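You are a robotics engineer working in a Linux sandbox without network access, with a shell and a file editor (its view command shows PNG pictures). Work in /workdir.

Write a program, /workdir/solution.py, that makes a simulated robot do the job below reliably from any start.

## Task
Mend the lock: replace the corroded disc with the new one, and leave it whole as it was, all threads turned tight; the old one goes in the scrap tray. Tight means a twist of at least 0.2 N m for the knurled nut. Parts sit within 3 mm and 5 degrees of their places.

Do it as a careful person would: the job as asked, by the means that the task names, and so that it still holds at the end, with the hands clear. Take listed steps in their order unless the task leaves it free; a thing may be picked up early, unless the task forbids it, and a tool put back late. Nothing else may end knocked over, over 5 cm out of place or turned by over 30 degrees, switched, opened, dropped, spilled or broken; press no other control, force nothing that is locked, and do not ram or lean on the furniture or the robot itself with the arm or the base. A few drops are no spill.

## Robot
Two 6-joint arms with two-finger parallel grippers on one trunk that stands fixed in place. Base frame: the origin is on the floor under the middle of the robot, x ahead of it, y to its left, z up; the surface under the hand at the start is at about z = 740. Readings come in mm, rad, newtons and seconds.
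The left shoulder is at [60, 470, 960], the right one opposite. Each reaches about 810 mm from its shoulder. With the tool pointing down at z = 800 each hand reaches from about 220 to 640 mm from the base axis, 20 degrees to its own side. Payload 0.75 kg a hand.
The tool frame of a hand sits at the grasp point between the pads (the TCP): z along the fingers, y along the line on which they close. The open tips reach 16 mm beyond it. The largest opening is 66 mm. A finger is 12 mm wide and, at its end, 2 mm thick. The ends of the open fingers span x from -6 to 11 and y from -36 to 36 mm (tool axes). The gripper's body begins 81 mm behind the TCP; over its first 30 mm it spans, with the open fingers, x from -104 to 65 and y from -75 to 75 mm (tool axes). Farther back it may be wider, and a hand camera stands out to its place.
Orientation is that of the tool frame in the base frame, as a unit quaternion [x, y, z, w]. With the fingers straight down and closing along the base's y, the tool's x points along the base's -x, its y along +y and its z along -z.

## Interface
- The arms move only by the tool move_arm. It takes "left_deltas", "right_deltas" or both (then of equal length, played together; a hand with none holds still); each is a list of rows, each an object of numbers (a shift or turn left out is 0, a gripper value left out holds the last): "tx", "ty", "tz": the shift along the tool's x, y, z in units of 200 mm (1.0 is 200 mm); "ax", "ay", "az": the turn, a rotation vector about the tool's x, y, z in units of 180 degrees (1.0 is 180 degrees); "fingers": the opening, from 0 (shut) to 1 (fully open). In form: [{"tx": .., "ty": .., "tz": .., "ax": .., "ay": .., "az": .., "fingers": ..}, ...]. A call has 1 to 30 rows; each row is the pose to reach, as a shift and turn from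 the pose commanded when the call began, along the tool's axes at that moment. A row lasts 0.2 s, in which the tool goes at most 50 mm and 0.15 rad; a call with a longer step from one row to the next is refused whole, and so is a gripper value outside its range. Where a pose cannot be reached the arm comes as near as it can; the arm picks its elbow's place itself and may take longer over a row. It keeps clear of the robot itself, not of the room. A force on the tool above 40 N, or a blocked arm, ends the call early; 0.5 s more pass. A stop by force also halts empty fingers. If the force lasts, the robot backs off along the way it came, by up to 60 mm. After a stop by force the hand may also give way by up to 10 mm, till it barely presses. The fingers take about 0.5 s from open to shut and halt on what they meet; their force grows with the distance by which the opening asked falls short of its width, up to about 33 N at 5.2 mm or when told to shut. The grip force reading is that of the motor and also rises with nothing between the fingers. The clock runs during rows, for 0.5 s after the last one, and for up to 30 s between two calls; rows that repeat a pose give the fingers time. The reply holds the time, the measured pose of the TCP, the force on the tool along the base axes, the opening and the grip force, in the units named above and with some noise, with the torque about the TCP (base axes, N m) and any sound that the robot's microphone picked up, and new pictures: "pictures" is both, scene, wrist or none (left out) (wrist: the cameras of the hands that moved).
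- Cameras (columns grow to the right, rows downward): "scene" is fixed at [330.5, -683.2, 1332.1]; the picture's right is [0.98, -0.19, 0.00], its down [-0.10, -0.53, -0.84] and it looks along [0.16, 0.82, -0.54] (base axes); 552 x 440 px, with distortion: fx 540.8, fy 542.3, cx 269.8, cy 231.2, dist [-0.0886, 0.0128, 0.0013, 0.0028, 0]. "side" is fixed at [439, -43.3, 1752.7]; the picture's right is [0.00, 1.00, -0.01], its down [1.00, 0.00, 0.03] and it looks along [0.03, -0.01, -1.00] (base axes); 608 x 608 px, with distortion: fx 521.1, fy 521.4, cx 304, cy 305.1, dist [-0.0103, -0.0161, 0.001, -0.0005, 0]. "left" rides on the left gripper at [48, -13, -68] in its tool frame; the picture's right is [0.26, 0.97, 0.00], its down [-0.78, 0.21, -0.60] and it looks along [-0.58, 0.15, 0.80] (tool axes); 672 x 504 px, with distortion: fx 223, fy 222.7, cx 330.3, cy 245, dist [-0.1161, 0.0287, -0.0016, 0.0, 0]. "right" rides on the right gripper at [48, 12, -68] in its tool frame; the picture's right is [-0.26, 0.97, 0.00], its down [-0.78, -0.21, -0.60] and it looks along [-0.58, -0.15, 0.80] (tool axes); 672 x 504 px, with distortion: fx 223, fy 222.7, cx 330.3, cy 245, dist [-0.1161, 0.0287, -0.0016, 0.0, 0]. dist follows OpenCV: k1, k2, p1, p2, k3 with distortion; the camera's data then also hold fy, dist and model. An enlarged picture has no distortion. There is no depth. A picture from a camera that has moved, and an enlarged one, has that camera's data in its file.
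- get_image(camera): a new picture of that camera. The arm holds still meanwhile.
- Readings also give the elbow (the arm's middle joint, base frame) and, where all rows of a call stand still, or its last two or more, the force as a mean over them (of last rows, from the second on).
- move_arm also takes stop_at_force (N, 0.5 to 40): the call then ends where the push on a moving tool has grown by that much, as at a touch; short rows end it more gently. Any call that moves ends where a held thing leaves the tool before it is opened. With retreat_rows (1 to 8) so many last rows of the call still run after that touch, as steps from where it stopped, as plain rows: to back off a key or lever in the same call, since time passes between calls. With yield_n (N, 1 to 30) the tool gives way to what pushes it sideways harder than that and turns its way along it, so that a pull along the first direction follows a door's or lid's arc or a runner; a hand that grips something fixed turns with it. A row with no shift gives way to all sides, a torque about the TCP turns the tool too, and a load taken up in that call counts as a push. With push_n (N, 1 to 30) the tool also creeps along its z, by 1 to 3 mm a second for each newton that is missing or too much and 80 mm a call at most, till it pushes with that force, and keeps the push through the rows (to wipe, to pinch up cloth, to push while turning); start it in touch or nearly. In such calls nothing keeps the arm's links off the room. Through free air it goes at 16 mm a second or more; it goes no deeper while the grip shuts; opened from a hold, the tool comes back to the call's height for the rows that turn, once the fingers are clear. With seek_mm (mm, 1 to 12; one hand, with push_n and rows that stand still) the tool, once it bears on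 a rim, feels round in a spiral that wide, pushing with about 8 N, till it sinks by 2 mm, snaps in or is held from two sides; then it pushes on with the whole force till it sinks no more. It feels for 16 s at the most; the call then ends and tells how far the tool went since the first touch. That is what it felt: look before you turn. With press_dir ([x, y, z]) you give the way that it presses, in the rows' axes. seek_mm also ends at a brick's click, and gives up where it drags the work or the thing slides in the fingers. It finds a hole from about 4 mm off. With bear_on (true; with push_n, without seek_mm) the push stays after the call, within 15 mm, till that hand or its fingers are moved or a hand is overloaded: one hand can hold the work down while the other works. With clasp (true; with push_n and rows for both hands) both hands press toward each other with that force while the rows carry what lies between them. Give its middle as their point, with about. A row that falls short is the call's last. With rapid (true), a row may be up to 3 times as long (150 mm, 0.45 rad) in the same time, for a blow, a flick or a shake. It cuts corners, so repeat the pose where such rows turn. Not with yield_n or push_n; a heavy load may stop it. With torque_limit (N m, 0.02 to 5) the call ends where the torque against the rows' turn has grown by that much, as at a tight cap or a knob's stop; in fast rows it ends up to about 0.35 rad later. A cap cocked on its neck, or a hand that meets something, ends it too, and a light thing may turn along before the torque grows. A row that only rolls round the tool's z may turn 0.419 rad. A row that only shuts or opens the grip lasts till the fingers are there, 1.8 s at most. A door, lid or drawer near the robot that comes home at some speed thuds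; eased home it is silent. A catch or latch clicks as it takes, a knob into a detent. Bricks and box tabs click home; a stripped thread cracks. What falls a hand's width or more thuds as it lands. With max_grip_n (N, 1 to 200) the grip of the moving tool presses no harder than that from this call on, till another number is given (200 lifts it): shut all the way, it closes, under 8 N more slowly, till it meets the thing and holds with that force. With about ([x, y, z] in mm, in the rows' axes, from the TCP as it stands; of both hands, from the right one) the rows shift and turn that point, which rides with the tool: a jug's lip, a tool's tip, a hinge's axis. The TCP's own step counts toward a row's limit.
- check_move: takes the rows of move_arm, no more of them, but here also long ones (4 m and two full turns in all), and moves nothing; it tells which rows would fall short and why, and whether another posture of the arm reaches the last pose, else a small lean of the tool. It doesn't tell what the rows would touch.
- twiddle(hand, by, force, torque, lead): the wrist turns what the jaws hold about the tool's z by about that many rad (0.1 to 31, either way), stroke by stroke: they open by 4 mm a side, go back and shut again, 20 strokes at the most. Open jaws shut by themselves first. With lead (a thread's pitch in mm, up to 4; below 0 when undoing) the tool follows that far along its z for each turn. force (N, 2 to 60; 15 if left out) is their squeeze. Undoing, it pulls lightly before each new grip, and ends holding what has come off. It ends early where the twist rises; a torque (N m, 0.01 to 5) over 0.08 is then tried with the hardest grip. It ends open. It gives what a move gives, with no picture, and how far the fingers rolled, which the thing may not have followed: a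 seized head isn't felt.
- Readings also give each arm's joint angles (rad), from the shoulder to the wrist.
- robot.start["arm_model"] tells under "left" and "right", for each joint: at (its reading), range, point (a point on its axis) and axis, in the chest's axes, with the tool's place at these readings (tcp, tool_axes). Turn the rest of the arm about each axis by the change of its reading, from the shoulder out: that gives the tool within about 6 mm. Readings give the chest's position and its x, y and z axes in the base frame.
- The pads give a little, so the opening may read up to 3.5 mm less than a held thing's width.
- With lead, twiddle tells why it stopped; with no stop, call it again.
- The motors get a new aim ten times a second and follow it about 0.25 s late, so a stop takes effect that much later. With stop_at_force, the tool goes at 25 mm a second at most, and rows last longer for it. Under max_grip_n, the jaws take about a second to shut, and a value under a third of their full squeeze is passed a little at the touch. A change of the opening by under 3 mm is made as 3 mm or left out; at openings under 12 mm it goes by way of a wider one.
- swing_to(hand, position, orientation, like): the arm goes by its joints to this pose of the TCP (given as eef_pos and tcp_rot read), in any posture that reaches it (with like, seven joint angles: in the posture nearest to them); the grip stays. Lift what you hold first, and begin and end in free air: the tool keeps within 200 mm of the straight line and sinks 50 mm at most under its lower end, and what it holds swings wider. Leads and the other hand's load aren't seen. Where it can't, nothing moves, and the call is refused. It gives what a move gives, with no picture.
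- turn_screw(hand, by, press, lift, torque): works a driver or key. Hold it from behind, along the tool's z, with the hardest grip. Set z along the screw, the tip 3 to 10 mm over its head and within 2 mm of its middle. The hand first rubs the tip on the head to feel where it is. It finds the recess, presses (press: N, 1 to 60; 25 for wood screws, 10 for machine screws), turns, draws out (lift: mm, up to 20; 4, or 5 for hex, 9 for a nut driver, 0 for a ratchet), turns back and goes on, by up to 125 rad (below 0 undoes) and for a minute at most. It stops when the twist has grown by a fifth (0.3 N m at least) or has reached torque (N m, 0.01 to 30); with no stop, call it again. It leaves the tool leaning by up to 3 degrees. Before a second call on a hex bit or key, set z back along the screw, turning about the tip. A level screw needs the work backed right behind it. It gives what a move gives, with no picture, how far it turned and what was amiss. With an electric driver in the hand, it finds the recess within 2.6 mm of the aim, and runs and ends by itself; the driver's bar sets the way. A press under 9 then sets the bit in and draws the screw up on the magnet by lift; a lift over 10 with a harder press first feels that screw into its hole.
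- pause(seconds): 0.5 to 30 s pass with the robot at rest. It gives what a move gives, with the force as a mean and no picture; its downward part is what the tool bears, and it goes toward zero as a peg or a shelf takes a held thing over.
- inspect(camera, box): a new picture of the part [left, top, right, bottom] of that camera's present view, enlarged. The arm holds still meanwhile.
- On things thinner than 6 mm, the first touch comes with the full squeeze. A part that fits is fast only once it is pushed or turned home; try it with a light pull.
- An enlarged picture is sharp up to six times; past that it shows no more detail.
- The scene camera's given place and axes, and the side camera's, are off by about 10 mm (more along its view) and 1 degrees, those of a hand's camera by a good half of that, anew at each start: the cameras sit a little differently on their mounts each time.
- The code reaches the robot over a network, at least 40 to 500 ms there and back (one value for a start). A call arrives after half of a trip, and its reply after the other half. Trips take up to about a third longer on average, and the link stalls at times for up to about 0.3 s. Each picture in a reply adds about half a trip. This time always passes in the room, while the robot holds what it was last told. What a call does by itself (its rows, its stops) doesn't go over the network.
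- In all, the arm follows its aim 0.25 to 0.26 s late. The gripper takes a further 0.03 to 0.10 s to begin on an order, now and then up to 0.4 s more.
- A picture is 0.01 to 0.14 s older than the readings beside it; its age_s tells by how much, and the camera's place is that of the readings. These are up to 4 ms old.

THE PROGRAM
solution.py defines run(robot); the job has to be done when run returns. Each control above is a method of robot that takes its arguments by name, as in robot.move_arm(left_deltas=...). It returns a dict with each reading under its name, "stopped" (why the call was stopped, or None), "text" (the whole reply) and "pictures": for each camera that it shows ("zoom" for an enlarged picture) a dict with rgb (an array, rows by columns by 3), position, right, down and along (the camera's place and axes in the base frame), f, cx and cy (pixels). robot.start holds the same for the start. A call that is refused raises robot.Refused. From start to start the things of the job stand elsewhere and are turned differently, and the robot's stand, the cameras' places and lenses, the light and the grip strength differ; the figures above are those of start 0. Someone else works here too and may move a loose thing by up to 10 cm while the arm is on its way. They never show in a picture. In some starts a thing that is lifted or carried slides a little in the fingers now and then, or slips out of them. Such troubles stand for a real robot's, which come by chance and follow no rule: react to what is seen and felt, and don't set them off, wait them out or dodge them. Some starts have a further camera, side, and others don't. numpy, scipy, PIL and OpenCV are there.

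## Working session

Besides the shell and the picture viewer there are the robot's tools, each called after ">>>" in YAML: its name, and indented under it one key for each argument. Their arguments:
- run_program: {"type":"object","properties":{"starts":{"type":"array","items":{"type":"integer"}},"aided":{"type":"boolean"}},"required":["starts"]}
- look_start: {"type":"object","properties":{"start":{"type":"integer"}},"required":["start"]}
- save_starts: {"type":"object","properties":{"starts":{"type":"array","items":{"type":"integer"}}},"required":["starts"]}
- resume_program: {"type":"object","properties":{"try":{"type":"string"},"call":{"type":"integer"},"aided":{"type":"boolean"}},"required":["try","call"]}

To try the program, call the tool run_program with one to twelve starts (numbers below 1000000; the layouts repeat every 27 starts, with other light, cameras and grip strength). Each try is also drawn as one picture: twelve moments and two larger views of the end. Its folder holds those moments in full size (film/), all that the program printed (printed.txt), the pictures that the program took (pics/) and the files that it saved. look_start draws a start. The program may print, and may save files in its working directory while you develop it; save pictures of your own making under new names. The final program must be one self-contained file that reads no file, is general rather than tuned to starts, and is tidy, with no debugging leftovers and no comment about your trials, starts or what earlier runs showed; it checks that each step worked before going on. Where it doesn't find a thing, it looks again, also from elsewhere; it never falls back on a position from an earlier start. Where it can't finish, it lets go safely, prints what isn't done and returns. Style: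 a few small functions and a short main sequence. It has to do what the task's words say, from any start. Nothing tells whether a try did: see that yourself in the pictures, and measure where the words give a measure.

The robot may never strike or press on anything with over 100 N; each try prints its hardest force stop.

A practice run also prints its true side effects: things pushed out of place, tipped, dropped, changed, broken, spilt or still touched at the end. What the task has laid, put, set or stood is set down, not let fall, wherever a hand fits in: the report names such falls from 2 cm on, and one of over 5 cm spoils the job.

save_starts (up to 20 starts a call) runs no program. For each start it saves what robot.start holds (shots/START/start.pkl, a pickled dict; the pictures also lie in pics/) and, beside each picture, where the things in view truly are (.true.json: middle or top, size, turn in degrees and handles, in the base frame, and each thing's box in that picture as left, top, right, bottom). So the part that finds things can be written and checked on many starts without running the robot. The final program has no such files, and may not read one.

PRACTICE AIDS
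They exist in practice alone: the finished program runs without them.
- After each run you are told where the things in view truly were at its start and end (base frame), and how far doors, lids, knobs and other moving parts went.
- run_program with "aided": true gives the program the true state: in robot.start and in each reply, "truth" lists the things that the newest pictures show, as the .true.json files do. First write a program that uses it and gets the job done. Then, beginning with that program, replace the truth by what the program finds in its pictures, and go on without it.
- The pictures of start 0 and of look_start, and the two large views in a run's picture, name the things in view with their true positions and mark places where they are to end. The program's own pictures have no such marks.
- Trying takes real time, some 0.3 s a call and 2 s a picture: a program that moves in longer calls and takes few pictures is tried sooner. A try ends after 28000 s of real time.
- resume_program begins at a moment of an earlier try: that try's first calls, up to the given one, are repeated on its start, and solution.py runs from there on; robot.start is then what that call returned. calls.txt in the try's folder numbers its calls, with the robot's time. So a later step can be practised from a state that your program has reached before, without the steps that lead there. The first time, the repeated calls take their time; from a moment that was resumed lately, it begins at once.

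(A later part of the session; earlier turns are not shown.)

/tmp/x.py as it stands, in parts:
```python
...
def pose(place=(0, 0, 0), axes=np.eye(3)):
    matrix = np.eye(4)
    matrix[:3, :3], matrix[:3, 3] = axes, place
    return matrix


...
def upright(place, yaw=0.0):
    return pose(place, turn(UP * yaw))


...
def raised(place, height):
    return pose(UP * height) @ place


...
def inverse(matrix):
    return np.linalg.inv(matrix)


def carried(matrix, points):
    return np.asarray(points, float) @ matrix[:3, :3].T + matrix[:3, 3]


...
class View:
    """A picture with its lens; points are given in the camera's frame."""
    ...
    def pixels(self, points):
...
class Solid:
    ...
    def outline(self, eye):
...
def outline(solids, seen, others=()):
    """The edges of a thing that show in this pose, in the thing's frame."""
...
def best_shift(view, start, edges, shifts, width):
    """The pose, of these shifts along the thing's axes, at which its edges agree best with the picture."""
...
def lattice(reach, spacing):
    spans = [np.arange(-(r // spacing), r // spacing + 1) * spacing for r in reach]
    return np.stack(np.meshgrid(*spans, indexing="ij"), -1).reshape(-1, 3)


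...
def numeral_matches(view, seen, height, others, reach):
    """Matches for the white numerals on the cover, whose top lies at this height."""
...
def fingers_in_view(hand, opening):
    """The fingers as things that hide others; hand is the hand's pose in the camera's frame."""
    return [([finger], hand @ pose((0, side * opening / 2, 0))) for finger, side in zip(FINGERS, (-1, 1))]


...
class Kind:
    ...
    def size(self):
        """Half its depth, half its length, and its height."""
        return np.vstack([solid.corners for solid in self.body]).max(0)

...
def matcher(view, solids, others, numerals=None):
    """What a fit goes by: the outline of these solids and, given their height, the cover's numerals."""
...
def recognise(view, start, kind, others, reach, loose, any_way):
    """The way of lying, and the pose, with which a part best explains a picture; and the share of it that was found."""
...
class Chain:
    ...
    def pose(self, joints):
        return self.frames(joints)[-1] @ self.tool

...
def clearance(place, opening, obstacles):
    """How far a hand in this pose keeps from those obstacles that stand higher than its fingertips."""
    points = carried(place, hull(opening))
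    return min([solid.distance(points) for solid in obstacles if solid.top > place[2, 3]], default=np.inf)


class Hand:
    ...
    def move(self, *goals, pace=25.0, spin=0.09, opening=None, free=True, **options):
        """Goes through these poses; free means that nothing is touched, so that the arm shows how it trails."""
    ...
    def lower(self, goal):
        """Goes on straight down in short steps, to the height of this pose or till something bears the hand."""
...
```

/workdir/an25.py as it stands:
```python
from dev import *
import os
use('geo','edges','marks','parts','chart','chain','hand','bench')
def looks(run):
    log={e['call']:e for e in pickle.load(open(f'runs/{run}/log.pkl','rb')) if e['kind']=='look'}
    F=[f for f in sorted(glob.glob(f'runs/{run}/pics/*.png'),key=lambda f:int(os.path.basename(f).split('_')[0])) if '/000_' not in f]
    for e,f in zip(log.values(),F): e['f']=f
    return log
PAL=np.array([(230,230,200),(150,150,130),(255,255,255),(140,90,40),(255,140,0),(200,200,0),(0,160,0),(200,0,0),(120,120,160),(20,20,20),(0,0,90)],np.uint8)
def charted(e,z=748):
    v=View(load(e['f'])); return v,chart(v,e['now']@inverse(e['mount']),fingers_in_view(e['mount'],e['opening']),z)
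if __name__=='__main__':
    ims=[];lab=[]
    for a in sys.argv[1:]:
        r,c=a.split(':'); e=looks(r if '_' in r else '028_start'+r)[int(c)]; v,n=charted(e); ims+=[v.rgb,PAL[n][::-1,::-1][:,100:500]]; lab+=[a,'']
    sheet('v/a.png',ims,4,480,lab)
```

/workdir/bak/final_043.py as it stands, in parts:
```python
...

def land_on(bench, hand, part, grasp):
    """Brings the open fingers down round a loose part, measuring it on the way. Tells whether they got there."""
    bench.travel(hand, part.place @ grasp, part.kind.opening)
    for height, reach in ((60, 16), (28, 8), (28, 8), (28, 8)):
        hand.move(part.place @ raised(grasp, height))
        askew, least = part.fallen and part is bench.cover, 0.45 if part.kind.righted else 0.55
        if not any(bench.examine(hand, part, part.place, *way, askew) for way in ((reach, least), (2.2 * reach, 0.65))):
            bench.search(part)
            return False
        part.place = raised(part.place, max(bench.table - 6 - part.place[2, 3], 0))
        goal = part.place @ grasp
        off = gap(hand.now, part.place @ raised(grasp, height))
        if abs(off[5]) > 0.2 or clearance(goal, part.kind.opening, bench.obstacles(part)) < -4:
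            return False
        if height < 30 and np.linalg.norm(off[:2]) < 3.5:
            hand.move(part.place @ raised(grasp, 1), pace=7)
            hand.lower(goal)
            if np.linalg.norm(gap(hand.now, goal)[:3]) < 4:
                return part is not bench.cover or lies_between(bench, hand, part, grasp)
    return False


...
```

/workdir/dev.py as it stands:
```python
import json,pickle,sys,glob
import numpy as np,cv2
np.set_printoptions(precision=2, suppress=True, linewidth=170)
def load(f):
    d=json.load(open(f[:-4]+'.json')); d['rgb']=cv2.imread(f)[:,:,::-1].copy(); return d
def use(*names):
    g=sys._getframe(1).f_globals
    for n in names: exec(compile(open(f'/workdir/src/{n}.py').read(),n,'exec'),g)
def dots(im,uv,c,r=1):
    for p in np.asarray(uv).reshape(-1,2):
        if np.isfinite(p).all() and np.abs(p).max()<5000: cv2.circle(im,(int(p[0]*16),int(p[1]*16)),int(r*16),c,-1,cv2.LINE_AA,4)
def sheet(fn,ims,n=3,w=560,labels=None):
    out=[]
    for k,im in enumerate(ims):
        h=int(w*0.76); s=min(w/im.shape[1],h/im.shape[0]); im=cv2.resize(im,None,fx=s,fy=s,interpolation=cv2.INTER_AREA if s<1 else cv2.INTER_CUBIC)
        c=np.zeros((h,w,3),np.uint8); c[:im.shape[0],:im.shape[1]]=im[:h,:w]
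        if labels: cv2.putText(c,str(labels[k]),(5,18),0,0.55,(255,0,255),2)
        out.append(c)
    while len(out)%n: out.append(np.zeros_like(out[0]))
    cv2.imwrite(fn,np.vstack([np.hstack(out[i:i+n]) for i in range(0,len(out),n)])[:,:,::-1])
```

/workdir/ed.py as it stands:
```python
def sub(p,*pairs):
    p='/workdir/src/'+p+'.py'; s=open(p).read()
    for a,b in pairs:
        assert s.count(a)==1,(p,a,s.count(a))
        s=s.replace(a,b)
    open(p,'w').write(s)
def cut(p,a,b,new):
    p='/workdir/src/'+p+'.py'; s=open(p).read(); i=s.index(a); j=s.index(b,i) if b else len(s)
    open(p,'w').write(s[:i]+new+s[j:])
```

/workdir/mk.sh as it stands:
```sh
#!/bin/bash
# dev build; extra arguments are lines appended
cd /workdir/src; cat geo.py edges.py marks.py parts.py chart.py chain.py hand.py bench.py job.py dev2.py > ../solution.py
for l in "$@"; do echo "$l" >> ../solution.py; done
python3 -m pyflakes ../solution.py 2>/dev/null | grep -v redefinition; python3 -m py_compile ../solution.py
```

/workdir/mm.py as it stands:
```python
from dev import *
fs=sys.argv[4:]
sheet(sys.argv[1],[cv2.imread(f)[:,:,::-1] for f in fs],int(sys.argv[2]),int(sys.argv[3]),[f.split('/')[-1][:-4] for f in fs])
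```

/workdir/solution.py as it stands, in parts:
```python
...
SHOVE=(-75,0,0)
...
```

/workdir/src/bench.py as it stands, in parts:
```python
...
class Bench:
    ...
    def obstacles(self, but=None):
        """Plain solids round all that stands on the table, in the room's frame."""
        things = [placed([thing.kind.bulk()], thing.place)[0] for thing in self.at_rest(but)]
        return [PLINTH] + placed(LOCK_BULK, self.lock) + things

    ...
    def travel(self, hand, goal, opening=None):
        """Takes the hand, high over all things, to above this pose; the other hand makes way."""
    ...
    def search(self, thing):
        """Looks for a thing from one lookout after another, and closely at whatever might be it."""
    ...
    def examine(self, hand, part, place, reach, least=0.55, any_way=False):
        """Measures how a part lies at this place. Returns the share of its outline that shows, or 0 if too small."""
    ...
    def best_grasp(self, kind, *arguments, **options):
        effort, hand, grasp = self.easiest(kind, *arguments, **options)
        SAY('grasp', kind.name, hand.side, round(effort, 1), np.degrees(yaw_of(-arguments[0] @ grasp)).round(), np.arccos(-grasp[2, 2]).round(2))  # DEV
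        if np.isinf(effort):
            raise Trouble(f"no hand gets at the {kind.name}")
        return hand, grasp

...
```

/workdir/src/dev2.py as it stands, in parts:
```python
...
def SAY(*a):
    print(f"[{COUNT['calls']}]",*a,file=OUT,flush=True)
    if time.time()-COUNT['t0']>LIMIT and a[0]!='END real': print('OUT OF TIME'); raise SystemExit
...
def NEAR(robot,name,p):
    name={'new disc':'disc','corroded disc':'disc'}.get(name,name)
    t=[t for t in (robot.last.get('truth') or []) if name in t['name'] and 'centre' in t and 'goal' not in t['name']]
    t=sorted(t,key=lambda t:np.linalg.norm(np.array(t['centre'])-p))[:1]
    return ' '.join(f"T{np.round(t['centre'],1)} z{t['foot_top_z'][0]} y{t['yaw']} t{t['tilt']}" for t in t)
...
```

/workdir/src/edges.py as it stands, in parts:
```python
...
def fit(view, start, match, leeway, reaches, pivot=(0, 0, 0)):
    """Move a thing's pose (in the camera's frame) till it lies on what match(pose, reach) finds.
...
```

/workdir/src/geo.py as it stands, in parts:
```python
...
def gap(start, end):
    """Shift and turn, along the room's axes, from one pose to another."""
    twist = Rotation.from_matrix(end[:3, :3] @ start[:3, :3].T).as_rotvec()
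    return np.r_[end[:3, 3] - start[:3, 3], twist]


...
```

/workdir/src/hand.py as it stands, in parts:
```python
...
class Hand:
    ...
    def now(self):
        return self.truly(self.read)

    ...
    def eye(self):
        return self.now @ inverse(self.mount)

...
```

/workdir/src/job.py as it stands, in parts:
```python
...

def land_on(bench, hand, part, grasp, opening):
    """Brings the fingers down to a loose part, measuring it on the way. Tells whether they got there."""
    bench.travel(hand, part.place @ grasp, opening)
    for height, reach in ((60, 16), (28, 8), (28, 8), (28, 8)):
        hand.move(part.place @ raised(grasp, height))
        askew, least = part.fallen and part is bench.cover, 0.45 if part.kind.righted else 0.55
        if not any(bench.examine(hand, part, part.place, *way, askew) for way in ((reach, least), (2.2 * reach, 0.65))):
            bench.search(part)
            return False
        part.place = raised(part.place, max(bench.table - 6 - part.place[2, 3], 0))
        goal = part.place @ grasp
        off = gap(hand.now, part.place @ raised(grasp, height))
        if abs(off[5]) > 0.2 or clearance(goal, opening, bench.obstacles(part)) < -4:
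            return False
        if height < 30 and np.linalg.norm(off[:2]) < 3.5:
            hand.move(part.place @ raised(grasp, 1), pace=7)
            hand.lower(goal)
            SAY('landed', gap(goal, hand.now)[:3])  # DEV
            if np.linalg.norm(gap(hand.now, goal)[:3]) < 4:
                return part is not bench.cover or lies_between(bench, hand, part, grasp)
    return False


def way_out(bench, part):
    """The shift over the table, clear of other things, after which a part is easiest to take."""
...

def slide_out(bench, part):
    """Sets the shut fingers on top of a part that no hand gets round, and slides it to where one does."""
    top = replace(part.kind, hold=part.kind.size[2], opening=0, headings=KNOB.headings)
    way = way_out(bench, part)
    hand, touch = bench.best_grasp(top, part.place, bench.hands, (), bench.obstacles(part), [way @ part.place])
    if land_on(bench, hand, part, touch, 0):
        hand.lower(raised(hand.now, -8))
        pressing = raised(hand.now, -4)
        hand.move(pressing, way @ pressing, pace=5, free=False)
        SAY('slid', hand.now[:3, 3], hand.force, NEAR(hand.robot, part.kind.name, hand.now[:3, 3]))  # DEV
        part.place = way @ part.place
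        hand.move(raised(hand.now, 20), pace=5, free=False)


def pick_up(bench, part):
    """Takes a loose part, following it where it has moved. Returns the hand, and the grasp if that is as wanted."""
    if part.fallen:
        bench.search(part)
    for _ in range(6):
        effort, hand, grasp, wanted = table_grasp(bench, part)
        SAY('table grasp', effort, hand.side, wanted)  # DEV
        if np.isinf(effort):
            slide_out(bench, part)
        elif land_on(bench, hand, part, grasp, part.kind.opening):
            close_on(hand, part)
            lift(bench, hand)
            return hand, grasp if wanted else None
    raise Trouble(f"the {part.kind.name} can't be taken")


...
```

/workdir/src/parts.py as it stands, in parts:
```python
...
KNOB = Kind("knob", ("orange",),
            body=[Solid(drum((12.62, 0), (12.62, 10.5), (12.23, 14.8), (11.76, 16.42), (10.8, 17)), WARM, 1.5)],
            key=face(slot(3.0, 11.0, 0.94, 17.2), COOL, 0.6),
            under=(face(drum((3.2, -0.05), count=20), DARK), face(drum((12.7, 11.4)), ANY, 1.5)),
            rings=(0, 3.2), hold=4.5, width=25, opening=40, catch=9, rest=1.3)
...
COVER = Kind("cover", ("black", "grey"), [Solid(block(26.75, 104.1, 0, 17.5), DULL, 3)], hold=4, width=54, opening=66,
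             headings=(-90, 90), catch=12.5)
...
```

View /workdir/runs/046_start437/film.png

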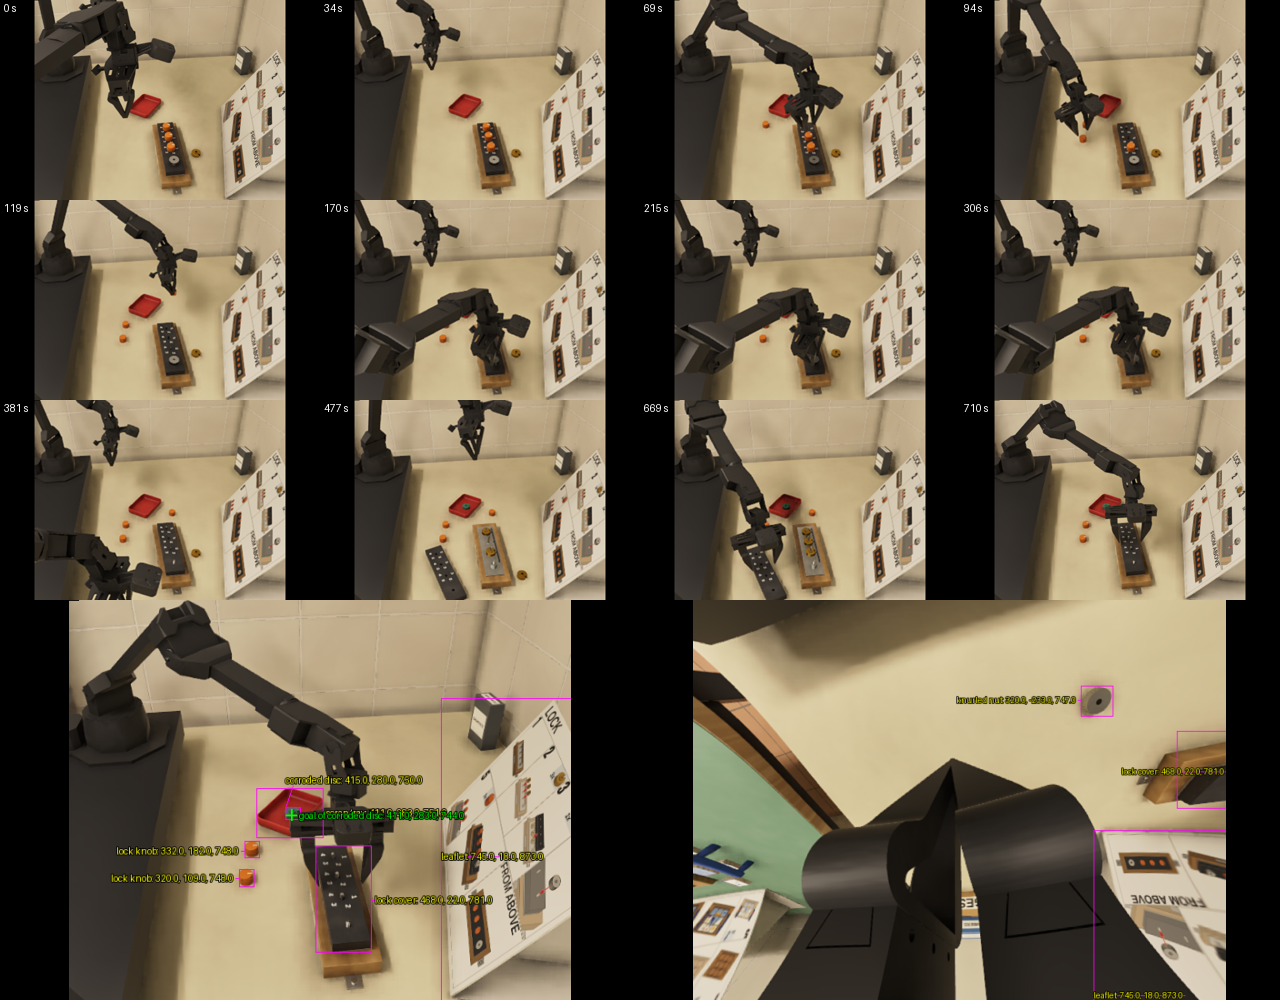

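```bash
cd /workdir; ls runs/046_start437/*.jpg; python3 mm.py v/b.png 2 672 runs/046_start437/d0354*.jpg runs/046_start437/d0356*.jpg runs/046_start437/d0358*.jpg runs/046_start437/d0360*.jpg; cat src/marks.py; sed -n 60,200p src/edges.py
```

```text
runs/046_start437/d0354_001.jpg
runs/046_start437/d0356_002.jpg
runs/046_start437/d0358_003.jpg
runs/046_start437/d0360_004.jpg
runs/046_start437/d0367_005.jpg
runs/046_start437/d0371_006.jpg
runs/046_start437/d0373_007.jpg
runs/046_start437/d0375_008.jpg
runs/046_start437/d0379_009.jpg
runs/046_start437/d0384_010.jpg
runs/046_start437/d0392_011.jpg
runs/046_start437/d0396_012.jpg
runs/046_start437/d0397_013.jpg


SPINDLES = (72.0, 26.0, -20.0)
STUD = -74.0
NUMERALS = np.array([(x, y + spindle, area) for spindle in SPINDLES for x, y, area in
                     ((18.0, 0.15, 14.0), (6.05, -17.2, 25.5), (-14.1, -12.05, 25.8), (-16.0, 8.95, 26.2))])


def flattened(view, seen, half_x, half_y, height, scale):
    """The picture as it would look from straight above, on a level plane of the thing."""
    x, y = np.meshgrid(np.arange(-half_x, half_x, 1 / scale), np.arange(-half_y, half_y, 1 / scale), indexing="ij")
    points = np.stack([x, y, np.full_like(x, height)], -1)
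    spots = view.pixels(carried(seen, points))
    return view.sample(spots, view.rgb).astype(np.float32), points, view.shows(spots)


def numeral_matches(view, seen, height, others, reach):
    """Matches for the white numerals on the cover, whose top lies at this height."""
    flat, points, shown = flattened(view, seen, 36, 110, height, 4)
    pale = flat.min(2)
    ground = cv2.morphologyEx(pale, cv2.MORPH_OPEN, np.ones((17, 17), np.uint8))
    peak = cv2.dilate(pale, np.ones((13, 13), np.uint8))
    ink = (pale > (ground + peak) / 2) & (peak > ground + 35) & (peak > 1.5 * ground) & shown
    _, _, stats, middles = cv2.connectedComponentsWithStats(ink.astype(np.uint8))
    middles, areas = middles[1:, ::-1] / 4 + points[0, 0, :2], stats[1:, 4] / 16
    patches = carried(seen, [(x + a, y + b, height) for x, y, _ in NUMERALS for a in (-4, 0, 4) for b in (-3, 0, 3)])
    clear = (~hidden(patches, others) & view.shows(view.pixels(patches), 4)).reshape(len(NUMERALS), -1).all(1)
    offsets = middles[None] - NUMERALS[:, None, :2]
    alike = np.abs(np.log(areas[None] / NUMERALS[:, 2:])) < 0.5
    printed, found = np.nonzero(alike & clear[:, None] & (np.linalg.norm(offsets, axis=2) < reach))
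    offsets = offsets[printed, found]
    apart = np.linalg.norm(offsets[:, None] - offsets, axis=2)
    votes = np.exp(-(apart / 3) ** 2).sum(1) - np.linalg.norm(offsets, axis=1) / 50
    return np.array([(*NUMERALS[printed[k], :2], height, *view.pixels(carried(seen, [*middles[found[k]], height])),
                      *direction, 12.0)
                     for k in range(len(votes)) if apart[votes.argmax(), k] < 4
                     for direction in np.eye(2)]).reshape(-1, 8)


def finger_edges(opening):
    """The outline of both fingertips in the hand's frame, whose origin lies midway between the tips."""
    edges = []
    for side in (-1, 1):
        near, far, outer = np.array([(5, 0, 0), (-4.9, 0, 0), (5, 1.55, 0)])
        corners = [far + [-6.4, 1.66, -18], far, near, outer, outer + [3.5, 8.0, -18]]
        corners = [(corner + [0, opening / 2 + 0.1, 0]) * [1, side, 1] for corner in corners]
        edges += [line(*(corners[k], corners[k + 1])[::side], 0.8, DARK) for k in (0, 1, 3)]
    return np.vstack(edges)


FINGERS = [Solid([(x, side * y, z) for z, xs, ys in ((1, (6, -6), (-0.7, 3)), (-74, (21, -33), (3, 38)))
                  for x in xs for y in ys]) for side in (-1, 1)]


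def fingers_in_view(hand, opening):
    """The fingers as things that hide others; hand is the hand's pose in the camera's frame."""
    return [([finger], hand @ pose((0, side * opening / 2, 0))) for finger, side in zip(FINGERS, (-1, 1))]
    blocked = np.zeros(len(points), bool)
    for solids, seen in others:
        back = inverse(seen)
        for solid in solids:
            if solid.opaque:
                blocked |= solid.hides(back[:3, 3], carried(back, points))
    return blocked


def outline(solids, seen, others=()):
    """The edges of a thing that show in this pose, in the thing's frame."""
    eye = inverse(seen)[:3, 3]
    edges = []
    for solid in solids:
        if solid.cue is not None:
            own = solid.outline(eye)
            rest = [([other for other in solids if other is not solid], seen), *others]
            points = carried(seen, own[:, :3])
            edges.append(own[~hidden(points, rest) & (points[:, 2] > 10)])
    return np.vstack(edges)


def across(view, seen, edges):
    """Where edges lie in the picture, and the direction out of the thing."""
    spots = view.pixels(carried(seen, edges[:, :3]))
    along = unit(view.pixels(carried(seen, edges[:, :3] + 0.1 * edges[:, 3:6])) - spots)
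    return spots, along[:, ::-1] * [1, -1]


def agreement(inner, outer, cues):
    """From -1 to 1: how well the colours on the two sides of edges differ in the way of their cues."""
    def traits(tone):
        return np.stack([(tone[..., 0] - tone[..., 2]) / tone.sum(-1) * 25, np.log(tone.sum(-1)) * 5], -1)

    change = traits(inner) - traits(outer)
    told = np.abs(cues).sum(-1) > 0
    return np.clip(np.where(told, (change * cues).sum(-1), np.abs(change).sum(-1)), -1, 1)


def edge_offsets(view, spots, normals, cues, reach):
    """How far out from each spot the nearest edge of the right kind lies, and how clear it is."""
    steps = np.arange(-reach - 3, reach + 4.0)
    tracks = spots[:, None] + steps[None, :, None] * normals[:, None]
    sideways = normals[:, None, ::-1] * [1, -1]
    profile = sum(view.sample(tracks + k * sideways) for k in (-2.0, 0.0, 2.0)) / 3
    change = np.linalg.norm(profile[:, 3:-1] - profile[:, 1:-3], axis=2) / 2
    before, here, after = change[:, :-2], change[:, 1:-1], change[:, 2:]
    clear = np.maximum(agreement(profile[:, :-6], profile[:, 6:], cues[:, None]), 0) * np.minimum(here / 5, 1)
    clear *= (here >= before) & (here > after) & (clear > 0.15)
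    best = (clear * here ** 0.25 * np.exp(-(steps[3:-3] / reach) ** 2)).argmax(1)
    a, b, c, clear = (values[np.arange(len(spots)), best] for values in (before, here, after, clear))
    return steps[3:-3][best] + np.clip(0.5 * (a - c) / np.minimum(a - 2 * b + c, -1e-6), -0.5, 0.5), clear


def edge_matches(view, seen, edges, reach):
    """Rows of: point on the thing, pixel that it should lie on, direction in which that counts, trust."""
    spots, normals = across(view, seen, edges)
    shown = view.shows(spots, 5)
    if not shown.any():
        return np.zeros((0, 8))
    edges, spots, normals = edges[shown], spots[shown], normals[shown]
    offsets, clear = edge_offsets(view, spots, normals, edges[:, 6:], reach)
    return np.c_[edges[:, :3], spots + offsets[:, None] * normals, normals, clear]


def misses(view, seen, matches):
    return ((view.pixels(carried(seen, matches[:, :3])) - matches[:, 3:5]) * matches[:, 5:7]).sum(1)


def fit(view, start, match, leeway, reaches, pivot=(0, 0, 0)):
    """Move a thing's pose (in the camera's frame) till it lies on what match(pose, reach) finds.

    leeway says how far the start may be wrong (mm and rad, about the pivot, along the thing's axes).
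    Returns the pose and the share of the thing's features that were found where they belong.
    """
    def moved(step):
        return start @ pose(pivot) @ nudge(step) @ pose(np.negative(pivot))

    step, share, firmness = np.zeros(6), 0.0, np.array(leeway, float) ** -2
    for reach in reaches:
        matches = match(moved(step), reach)
        if len(matches) < 10:
            return start, 0.0
        miss, scale = misses(view, moved(step), matches), max(0.7, reach / 3)
        slopes = np.array([(misses(view, moved(step + probe), matches) - miss) / probe.max()
                           for probe in np.diag([1e-2] * 3 + [1e-4] * 3)]).T
        change = np.zeros(6)
        for widen in (3, 2, 1.5, 1, 1, 1, 1, 1):
            weight = matches[:, 7] / (1 + ((miss + slopes @ change) / (widen * scale)) ** 2) ** 2 / (2 * scale ** 2)
            change = -np.linalg.solve(slopes.T @ (slopes * weight[:, None]) + np.diag(firmness),
                                      slopes.T @ (weight * miss) + firmness * step)
        step = step + change
        share = np.mean((matches[:, 7] > 0) & (np.abs(misses(view, moved(step), matches)) < 1.5))
    return moved(step), share


def best_shift(view, start, edges, shifts, width):
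    """The pose, of these shifts along the thing's axes, at which its edges agree best with the picture."""
    if len(edges) < 10:
        return start, 0.0
    edges = edges[::1 + len(edges) // 200]
    _, normals = across(view, start, edges)
    spots = view.pixels(carried(start, edges[:, :3]) + (shifts @ start[:3, :3].T)[:, None])
    merit = agreement(view.sample(spots - width * normals), view.sample(spots + width * normals), edges[:, 6:])
    merit = (merit * view.shows(spots)).mean(1)
    return start @ pose(shifts[merit.argmax()]), merit.max()


def lattice(reach, spacing):
    spans = [np.arange(-(r // spacing), r // spacing + 1) * spacing for r in reach]
    return np.stack(np.meshgrid(*spans, indexing="ij"), -1).reshape(-1, 3)
```

View /workdir/v/b.png

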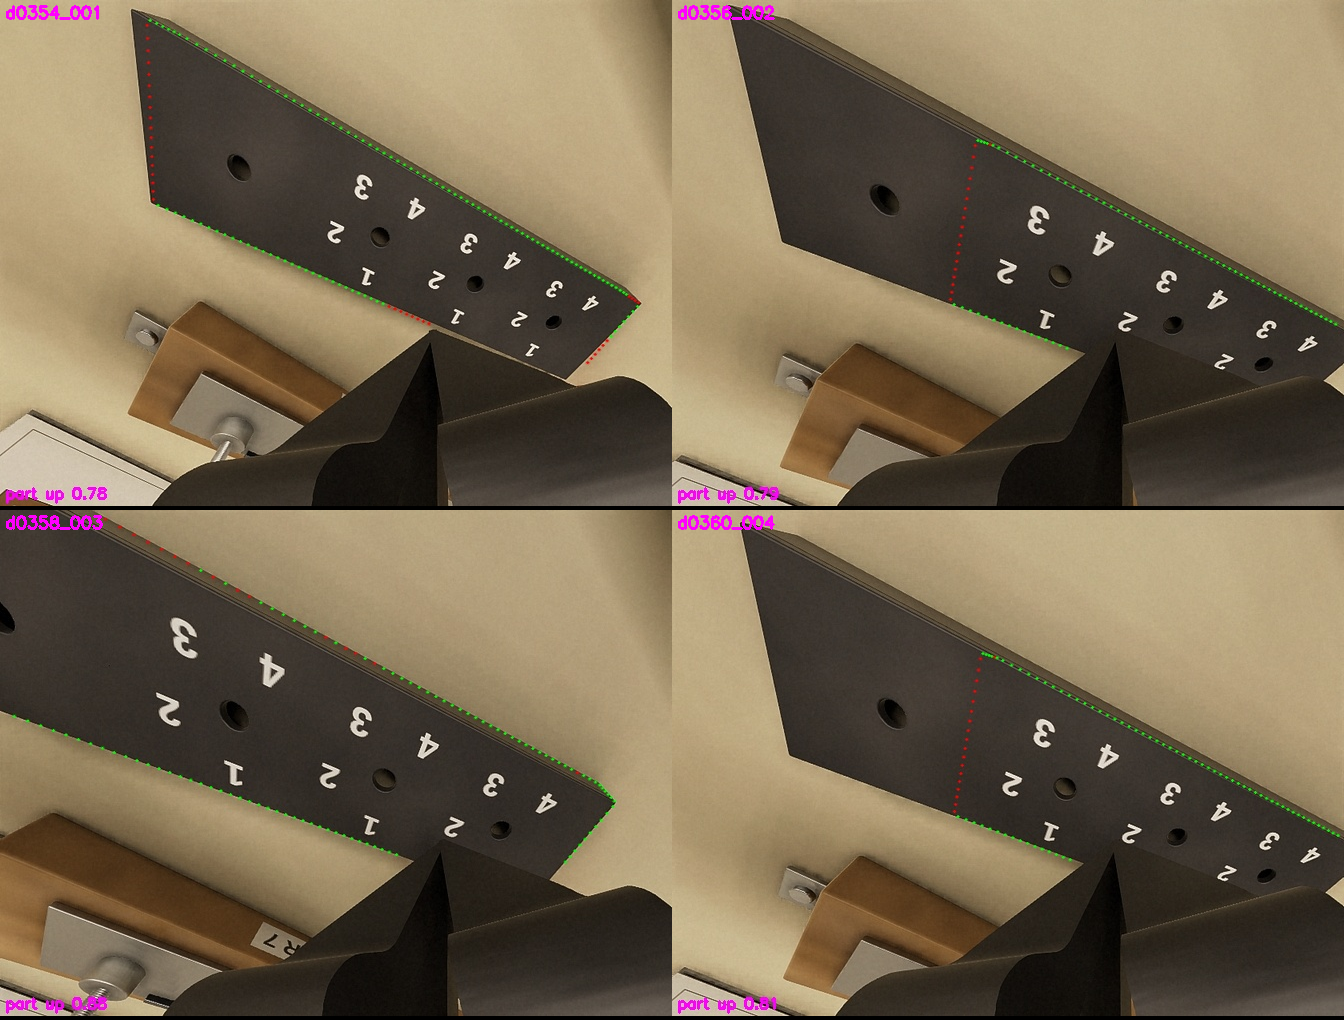

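```bash
cd /workdir; cat > an69.py <<'E'
from an25 import *
import an25,time
from multiprocessing import Pool
def jobs():
    J=[]
    for r in [r[5:] for p in sys.argv[1].split(',') for r in sorted(glob.glob(f'runs/{p}_*'))]:
        for c,e in looks(r).items():
            if e.get('what')=='cover' and not e['shut'] and 'f' in e: J.append((r,c,e))
    return J
fp=fit_part
def one(j):
    r,c,e=j; v=View(load(e['f'])); eye=e['now']@inverse(e['mount']); oth=fingers_in_view(e['mount'],e['opening']); out=[]
    T=[t for t in (e['truth'] or []) if t['name']=='lock cover']
    for tilt in (0.03,0.1):
        an25.fit_part=lambda *a:fp(*a[:-1],tilt)
        k,seen,sh=recognise(v,e['start'],COVER,oth,8 if eye[2,3]<880 else 16,True,False); Q=eye@seen
        out.append((round(float(sh),2),np.round(Q[:2,3]-T[0]['centre'][:2]).tolist() if T else None,round(np.degrees(np.arccos(Q[2,2])))))
    return r,c,e['side'][0],out
if __name__=='__main__':
    for o in Pool(2).map(one,jobs()): print(*o)
E
time python3 an69.py 046,042,041
```

```text
046_start437 354 r [(0.0, [11.0, -33.0], 1), (0.0, [2.0, -3.0], 0)]
046_start437 356 r [(0.61, [-6.0, -5.0], 6), (0.7, [-6.0, -4.0], 6)]
046_start437 358 r [(0.78, [-32.0, 91.0], 8), (0.65, [-16.0, 44.0], 9)]
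046_start437 360 r [(0.85, [7.0, -50.0], 1), (0.86, [7.0, -50.0], 1)]
046_start437 367 l [(1.0, [-14.0, -4.0], 1), (1.0, [-14.0, -4.0], 2)]
046_start437 371 l [(0.0, [-2.0, -5.0], 0), (0.0, [-2.0, -5.0], 0)]
046_start437 373 l [(1.0, [3.0, 5.0], 1), (0.79, [3.0, 5.0], 1)]
046_start437 375 l [(0.0, [-7.0, 14.0], 0), (0.38, [12.0, -41.0], 9)]
042_start406 367 l [(1.0, [-1.0, 3.0], 1), (1.0, [-1.0, 3.0], 1)]
042_start406 369 l [(1.0, [-2.0, 2.0], 1), (1.0, [-2.0, 2.0], 1)]
042_start406 372 l [(0.97, [-2.0, 1.0], 1), (0.97, [-2.0, 1.0], 1)]
042_start413 327 l [(1.0, [-3.0, 2.0], 2), (1.0, [-3.0, 2.0], 2)]
042_start413 329 l [(1.0, [-3.0, 2.0], 2), (1.0, [-3.0, 2.0], 2)]
042_start413 332 l [(0.97, [-2.0, 3.0], 2), (0.97, [-2.0, 3.0], 2)]
042_start432 301 l [(1.0, [-0.0, 5.0], 1), (1.0, [0.0, 5.0], 1)]
042_start432 303 l [(1.0, [0.0, 5.0], 1), (1.0, [0.0, 5.0], 1)]
042_start432 306 l [(0.98, [0.0, 5.0], 1), (0.98, [0.0, 5.0], 1)]
042_start434 320 l [(1.0, [1.0, -1.0], 1), (1.0, [1.0, -1.0], 1)]
042_start434 322 l [(1.0, [1.0, -1.0], 1), (1.0, [1.0, -1.0], 1)]
042_start434 324 l [(0.97, [1.0, -1.0], 1), (0.97, [1.0, -1.0], 1)]
042_start437 352 l [(1.0, [-5.0, 0.0], 1), (1.0, [-5.0, 0.0], 1)]
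042_start437 354 l [(1.0, [-5.0, 1.0], 1), (1.0, [-5.0, 1.0], 1)]
042_start437 358 l [(0.97, [-5.0, 1.0], 1), (0.97, [-5.0, 1.0], 1)]
042_start441 328 l [(1.0, [-1.0, -2.0], 1), (1.0, [-1.0, -2.0], 1)]
042_start441 330 l [(1.0, [-2.0, -1.0], 1), (1.0, [-2.0, -1.0], 1)]
042_start441 332 l [(0.98, [-3.0, -2.0], 2), (0.98, [-3.0, -2.0], 2)]
042_start444 417 l [(1.0, [-0.0, -3.0], 0), (1.0, [-0.0, -3.0], 0)]
042_start444 419 l [(1.0, [-1.0, -4.0], 0), (1.0, [-1.0, -4.0], 0)]
042_start444 422 l [(0.97, [-1.0, -4.0], 1), (0.97, [-1.0, -4.0], 1)]
042_start449 359 l [(1.0, [2.0, 5.0], 2), (1.0, [2.0, 5.0], 2)]
042_start449 361 l [(1.0, [2.0, 7.0], 2), (1.0, [2.0, 7.0], 2)]
042_start449 364 l [(0.98, [3.0, 7.0], 2), (0.98, [3.0, 7.0], 2)]
042_start451 319 l [(1.0, [2.0, 8.0], 2), (1.0, [2.0, 8.0], 2)]
042_start451 321 l [(1.0, [2.0, 9.0], 2), (1.0, [2.0, 9.0], 2)]
042_start451 324 l [(0.97, [2.0, 9.0], 3), (0.97, [2.0, 9.0], 3)]
042_start452 332 l [(1.0, [4.0, -11.0], 1), (1.0, [4.0, -11.0], 1)]
042_start452 334 l [(1.0, [3.0, -11.0], 1), (1.0, [3.0, -11.0], 1)]
042_start452 337 l [(0.97, [3.0, -11.0], 2), (0.97, [3.0, -11.0], 2)]
042_start453 326 l [(1.0, [-3.0, 7.0], 2), (1.0, [-3.0, 7.0], 2)]
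042_start453 328 l [(1.0, [-3.0, 8.0], 3), (1.0, [-3.0, 8.0], 3)]
042_start453 331 l [(0.97, [-3.0, 9.0], 4), (0.97, [-3.0, 9.0], 4)]
042_start458 324 l [(1.0, [5.0, -4.0], 1), (1.0, [5.0, -4.0], 1)]
042_start458 326 l [(1.0, [5.0, -3.0], 1), (1.0, [5.0, -3.0], 1)]
042_start458 328 l [(0.97, [4.0, -3.0], 1), (0.97, [4.0, -3.0], 1)]
041_start406 854 l [(0.0, [6.0, 91.0], 0), (0.0, [7.0, 92.0], 0)]
041_start406 855 l [(0.0, [-58.0, 115.0], 0), (0.0, [-58.0, 115.0], 3)]
041_start406 860 l [(1.0, [13.0, -3.0], 2), (0.99, [13.0, -3.0], 2)]
041_start406 864 l [(0.0, [45.0, -35.0], 1), (0.0, [47.0, -36.0], 2)]
041_start406 866 l [(1.0, [-3.0, -8.0], 1), (1.0, [-3.0, -8.0], 1)]
041_start406 886 l [(1.0, [2.0, -4.0], 1), (1.0, [2.0, -4.0], 1)]
041_start406 888 l [(1.0, [1.0, -4.0], 1), (1.0, [1.0, -4.0], 1)]
041_start410 334 l [(1.0, [-3.0, -2.0], 1), (1.0, [-3.0, -2.0], 1)]
041_start410 336 l [(1.0, [-2.0, -2.0], 1), (1.0, [-2.0, -2.0], 1)]
041_start411 323 l [(1.0, [-1.0, 1.0], 1), (1.0, [-1.0, 1.0], 1)]
041_start411 325 l [(1.0, [-2.0, 1.0], 1), (1.0, [-2.0, 1.0], 1)]
041_start413 329 l [(1.0, [-1.0, 1.0], 1), (1.0, [-1.0, 1.0], 1)]
041_start413 331 l [(1.0, [1.0, 6.0], 1), (1.0, [1.0, 6.0], 1)]
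041_start413 333 l [(1.0, [1.0, 7.0], 2), (1.0, [1.0, 7.0], 2)]
041_start413 391 l [(1.0, [8.0, 3.0], 1), (1.0, [8.0, 3.0], 1)]
041_start413 393 l [(0.93, [-25.0, 37.0], 1), (0.93, [-25.0, 37.0], 1)]
041_start413 484 l [(0.87, [5.0, 1.0], 1), (0.87, [5.0, 1.0], 1)]
041_start413 486 l [(1.0, [3.0, -0.0], 1), (1.0, [3.0, -0.0], 1)]
041_start414 328 l [(1.0, [-1.0, 2.0], 2), (1.0, [-1.0, 2.0], 2)]
041_start414 330 l [(1.0, [-1.0, 2.0], 2), (1.0, [-1.0, 2.0], 2)]
041_start416 440 l [(1.0, [-1.0, 2.0], 1), (1.0, [-1.0, 2.0], 1)]
041_start416 442 l [(1.0, [-1.0, 2.0], 1), (1.0, [-1.0, 2.0], 1)]
041_start417 325 l [(1.0, [-0.0, -3.0], 0), (1.0, [-0.0, -3.0], 0)]
041_start417 327 l [(0.99, [-1.0, -4.0], 1), (1.0, [-1.0, -4.0], 1)]
041_start421 332 l [(1.0, [4.0, 2.0], 3), (1.0, [4.0, 2.0], 3)]
041_start421 334 l [(1.0, [1.0, 2.0], 3), (1.0, [1.0, 2.0], 3)]
041_start424 332 l [(1.0, [4.0, 7.0], 1), (1.0, [4.0, 7.0], 1)]
041_start424 334 l [(1.0, [4.0, 7.0], 1), (1.0, [4.0, 7.0], 1)]
041_start427 387 l [(0.98, [-0.0, 2.0], 1), (0.99, [-0.0, 2.0], 1)]
041_start427 389 l [(1.0, [-0.0, 2.0], 1), (1.0, [-0.0, 2.0], 1)]
041_start428 325 l [(1.0, [-3.0, 5.0], 1), (1.0, [-3.0, 5.0], 1)]
041_start428 327 l [(1.0, [-3.0, 6.0], 1), (1.0, [-3.0, 6.0], 1)]
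041_start430 367 l [(1.0, [-0.0, -3.0], 1), (1.0, [-0.0, -3.0], 1)]
041_start430 369 l [(1.0, [-1.0, -3.0], 0), (1.0, [-1.0, -3.0], 0)]
real	6m22.774s
user	11m42.506s
sys	0m48.888s
```

```bash
cd /workdir; ls runs/046_start437/pics/*.png | xargs -n1 basename | tr '\n' ' '; python3 - <<'E'
import pickle
print([e['call'] for e in pickle.load(open('runs/046_start437/log.pkl','rb')) if e['kind']=='look'])
E
sed -i "s|    for e,f in zip(log.values(),F): e\['f'\]=f|    for e,f in zip(log.values(),F[max(0,len(F)-len(log)):] if min(log)>20 else F): e['f']=f|" an25.py; python3 an69.py 046
```

```text
394_zoom.png 401_zoom.png 403_zoom.png 406_zoom.png 408_zoom.png 414_left.png 415_zoom.png 419_zoom.png 422_zoom.png 424_zoom.png 428_zoom.png 433_zoom.png 442_zoom.png 446_zoom.png 447_zoom.png [354, 356, 358, 360, 366, 367, 371, 373, 375, 379, 384, 392, 396, 397]
046_start437 354 r [(0.78, [-6.0, -1.0], 5), (0.77, [-6.0, -1.0], 6)]
046_start437 356 r [(0.79, [-19.0, 46.0], 9), (0.79, [-19.0, 46.0], 9)]
046_start437 358 r [(0.88, [-7.0, -3.0], 1), (0.87, [-7.0, -3.0], 1)]
046_start437 360 r [(0.81, [-19.0, 46.0], 8), (0.68, [-4.0, -0.0], 9)]
046_start437 367 l [(0.98, [-14.0, -4.0], 0), (0.98, [-14.0, -4.0], 0)]
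046_start437 371 l [(1.0, [-5.0, 1.0], 1), (1.0, [-5.0, 1.0], 1)]
046_start437 373 l [(1.0, [-5.0, 1.0], 1), (1.0, [-5.0, 1.0], 1)]
046_start437 375 l [(0.97, [-5.0, 1.0], 1), (0.97, [-5.0, 1.0], 1)]
```

```bash
cd /workdir; cat > an70.py <<'E'
from an25 import *
L=looks('046_start437'); ims=[];lab=[]
for c in (354,356,358,360):
    e=L[c]; v=View(load(e['f'])); eye=e['now']@inverse(e['mount']); oth=fingers_in_view(e['mount'],e['opening'])
    true=upright((316,-38,738),np.radians(19)); start=inverse(eye)@true
    for name,tilt,reaches,n in (('now',0.03,(14,9,6,4,3),1),('t.1',0.1,(14,9,6,4,3),1),('twice',0.03,(14,9,6,4,3),2),('wide',0.1,(30,20,14,9,6,4,3),1)):
        out=[]
        for k in (0,1,-1):
            seen=start@pose((0,46*k,0))
            for _ in range(n):
                reach=8; scale=v.focal[0]/seen[2,3]
                seen,_=best_shift(v,seen,outline(COVER.body,seen,oth),lattice((reach,reach,6),0.67),max(3,0.8*scale))
                m=matcher(v,COVER.body,oth,18); seen,sh=fit(v,seen,m,[4,4,4,tilt,tilt,0.08],reaches,(0,0,9))
            num=len(numeral_matches(v,seen,18,oth,2))/2; g=gap(true,eye@seen); out.append(f'{sh:.2f} n{num:.0f} {g[:3].round()} {np.degrees(g[3:]).round()}')
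            if k==0 and name in('now','wide'):
                im=v.rgb.copy(); M=m(seen,3); dots(im,v.pixels(carried(seen,M[:,:3])),(0,255,0),1); ims.append(im); lab.append(f'{c} {name}')
        print(c,name,' | '.join(out))
sheet('v/a.png',ims,4,420,lab)
E
python3 an70.py
```

```text
354 now 0.78 n11 [-0.  0. -0.] [ 4. -4. -0.] | 0.74 n7 [-15.  44.  -0.] [ 3. -3. -0.] | 0.78 n8 [ 15. -43.  -3.] [ 3. -3. -0.]
354 t.1 0.76 n11 [-0.  0.  0.] [ 4. -4. -0.] | 0.78 n7 [-15.  44.   1.] [ 4. -4. -0.] | 0.78 n8 [ 15. -43.  -3.] [ 4. -3.  0.]
354 twice 0.75 n11 [-0.  0.  0.] [ 4. -4. -0.] | 0.77 n7 [-15.  44.   1.] [ 4. -3. -0.] | 0.75 n8 [ 15. -43.  -2.] [ 4. -3.  0.]
354 wide 0.76 n11 [-0.  0.  0.] [ 4. -4. -0.] | 0.77 n11 [-0.  0.  0.] [ 4. -4. -0.] | 0.76 n11 [-0.  0.  0.] [ 4. -4. -0.]
356 now 0.56 n6 [ 2. -1. -1.] [ 1. -3. -2.] | 0.78 n4 [-13.  47.  -0.] [ 6. -6.  0.] | 0.74 n4 [ 18. -44.  -6.] [ 2. -2. -0.]
356 t.1 0.65 n8 [3. 1. 0.] [ 6. -7. -0.] | 0.79 n4 [-13.  47.   0.] [ 7. -7. -0.] | 0.65 n6 [ 17. -42.  -2.] [ 8. -7. -0.]
356 twice 0.71 n4 [ 3. -0. -2.] [ 5. -4. -0.] | 0.78 n4 [-13.  47.   0.] [ 7. -7. -0.] | 0.80 n4 [ 18. -44.  -5.] [ 3. -4. -0.]
356 wide 0.66 n8 [3. 1. 0.] [ 6. -7. -0.] | 0.77 n4 [-13.  47.   0.] [ 7. -7. -0.] | 0.60 n3 [ 10. -19.  -2.] [ 5. -1.  0.]
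358 now 0.86 n10 [-1. -2.  1.] [ 0.  1. -0.] | 0.72 n4 [-12.  42.  -4.] [ 2. -2. -0.] | 0.75 n8 [ 14. -46.   1.] [ 1.  1. -0.]
358 t.1 0.87 n10 [-1. -2.  1.] [ 0.  1. -0.] | 0.60 n6 [-13.  43.   2.] [ 7. -6.  0.] | 0.75 n8 [ 14. -46.   1.] [ 1.  1. -0.]
358 twice 0.88 n10 [-1. -2.  1.] [ 0.  1. -0.] | 0.73 n4 [-12.  42.  -3.] [ 3. -3.  0.] | 0.79 n8 [ 14. -46.   1.] [ 0.  1. -0.]
358 wide 0.88 n10 [-1. -2.  1.] [ 0.  1. -0.] | 0.60 n6 [-13.  43.   2.] [ 7. -6.  0.] | 0.75 n8 [ 14. -46.   1.] [ 1.  1. -0.]
360 now 0.59 n5 [ 2. -1. -1.] [ 2. -3. -1.] | 0.81 n4 [-13.  47.  -0.] [ 6. -6. -0.] | 0.76 n4 [ 18. -44.  -5.] [ 2. -2. -0.]
360 t.1 0.69 n8 [2. 1. 0.] [ 6. -7. -0.] | 0.73 n4 [-13.  47.   0.] [ 6. -6. -0.] | 0.65 n6 [ 17. -42.  -2.] [ 7. -7. -0.]
360 twice 0.65 n8 [2. 1. 0.] [ 6. -6. -0.] | 0.77 n4 [-13.  47.   0.] [ 6. -7. -0.] | 0.78 n4 [ 18. -44.  -5.] [ 3. -4. -0.]
360 wide 0.67 n8 [2. 1. 0.] [ 6. -7. -0.] | 0.78 n4 [-13.  46.   1.] [ 6. -7. -0.] | 0.65 n6 [ 17. -42.  -2.] [ 7. -7. -0.]
```

View /workdir/v/a.png

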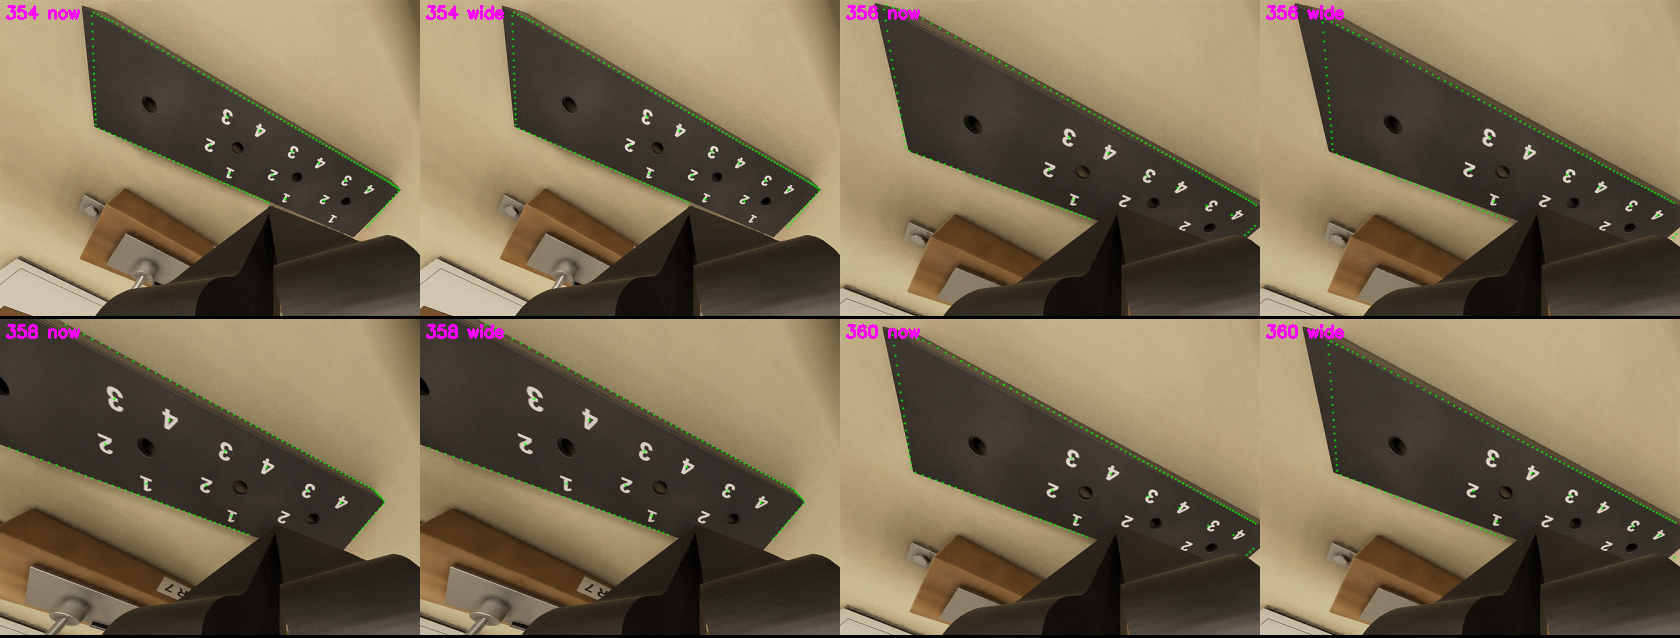

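```bash
cd /workdir; cat > /tmp/e.py <<'E'
from ed import *
sub('job',
('''def land_on(bench, hand, part, grasp, opening):
    """Brings the fingers down to a loose part, measuring it on the way. Tells whether they got there."""
    bench.travel(hand, part.place @ grasp, opening)
''','''def land_on(bench, hand, part, grasp):
    """Brings the open fingers down round a loose part, measuring it on the way. Tells whether they got there."""
    bench.travel(hand, part.place @ grasp, part.kind.opening)
'''),
("clearance(goal, opening, bench.obstacles(part)) < -4","clearance(goal, part.kind.opening, bench.obstacles(part)) < -4"),
("land_on(bench, hand, part, grasp, part.kind.opening)","land_on(bench, hand, part, grasp)"))
cut('job','def slide_out','def pick_up','''def slide_out(bench, part):
    """Sets the shut fingers on top of a part that no hand gets round, and slides it to where one does."""
    top = replace(part.kind, hold=part.kind.size[2], opening=0, headings=KNOB.headings)
    way, place = way_out(bench, part), part.place
    hand, touch = bench.best_grasp(top, place, bench.hands, (), bench.obstacles(part), [way @ place])
    bench.travel(hand, place @ touch, 0)
    hand.move(raised(place @ touch, 60))
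    if bench.examine(hand, part, place, 16) and np.linalg.norm(gap(place, part.place)[:2]) < 25:
        goal = pose(gap(place, part.place)[:3]) @ place @ touch
        hand.move(raised(goal, 10), pace=8)
        hand.lower(raised(goal, -12))
        pressing = raised(hand.now, -4)
        SAY('touched', gap(goal, hand.now)[:3], hand.force, NEAR(hand.robot, part.kind.name, hand.now[:3, 3]))  # DEV
        hand.move(pressing, way @ pressing, pace=5, free=False)
        SAY('slid', hand.now[:3, 3], hand.force, NEAR(hand.robot, part.kind.name, hand.now[:3, 3]))  # DEV
        part.place = way @ part.place
    bench.search(part)


''')
E
PYTHONPATH=. python3 /tmp/e.py
cat > /tmp/patch.py <<'E'
def PATCH(b):
    global way_out
    keep=way_out; way_out=lambda b,p:pose(SHOVE); slide_out(b,b.cover); way_out=keep
E
./mk.sh "RESUME=('042_start437',10)" "STOP_AT=11" "SHOVE=(-80,0,0)" "$(cat /tmp/patch.py)"
```

```text
(no output)
```

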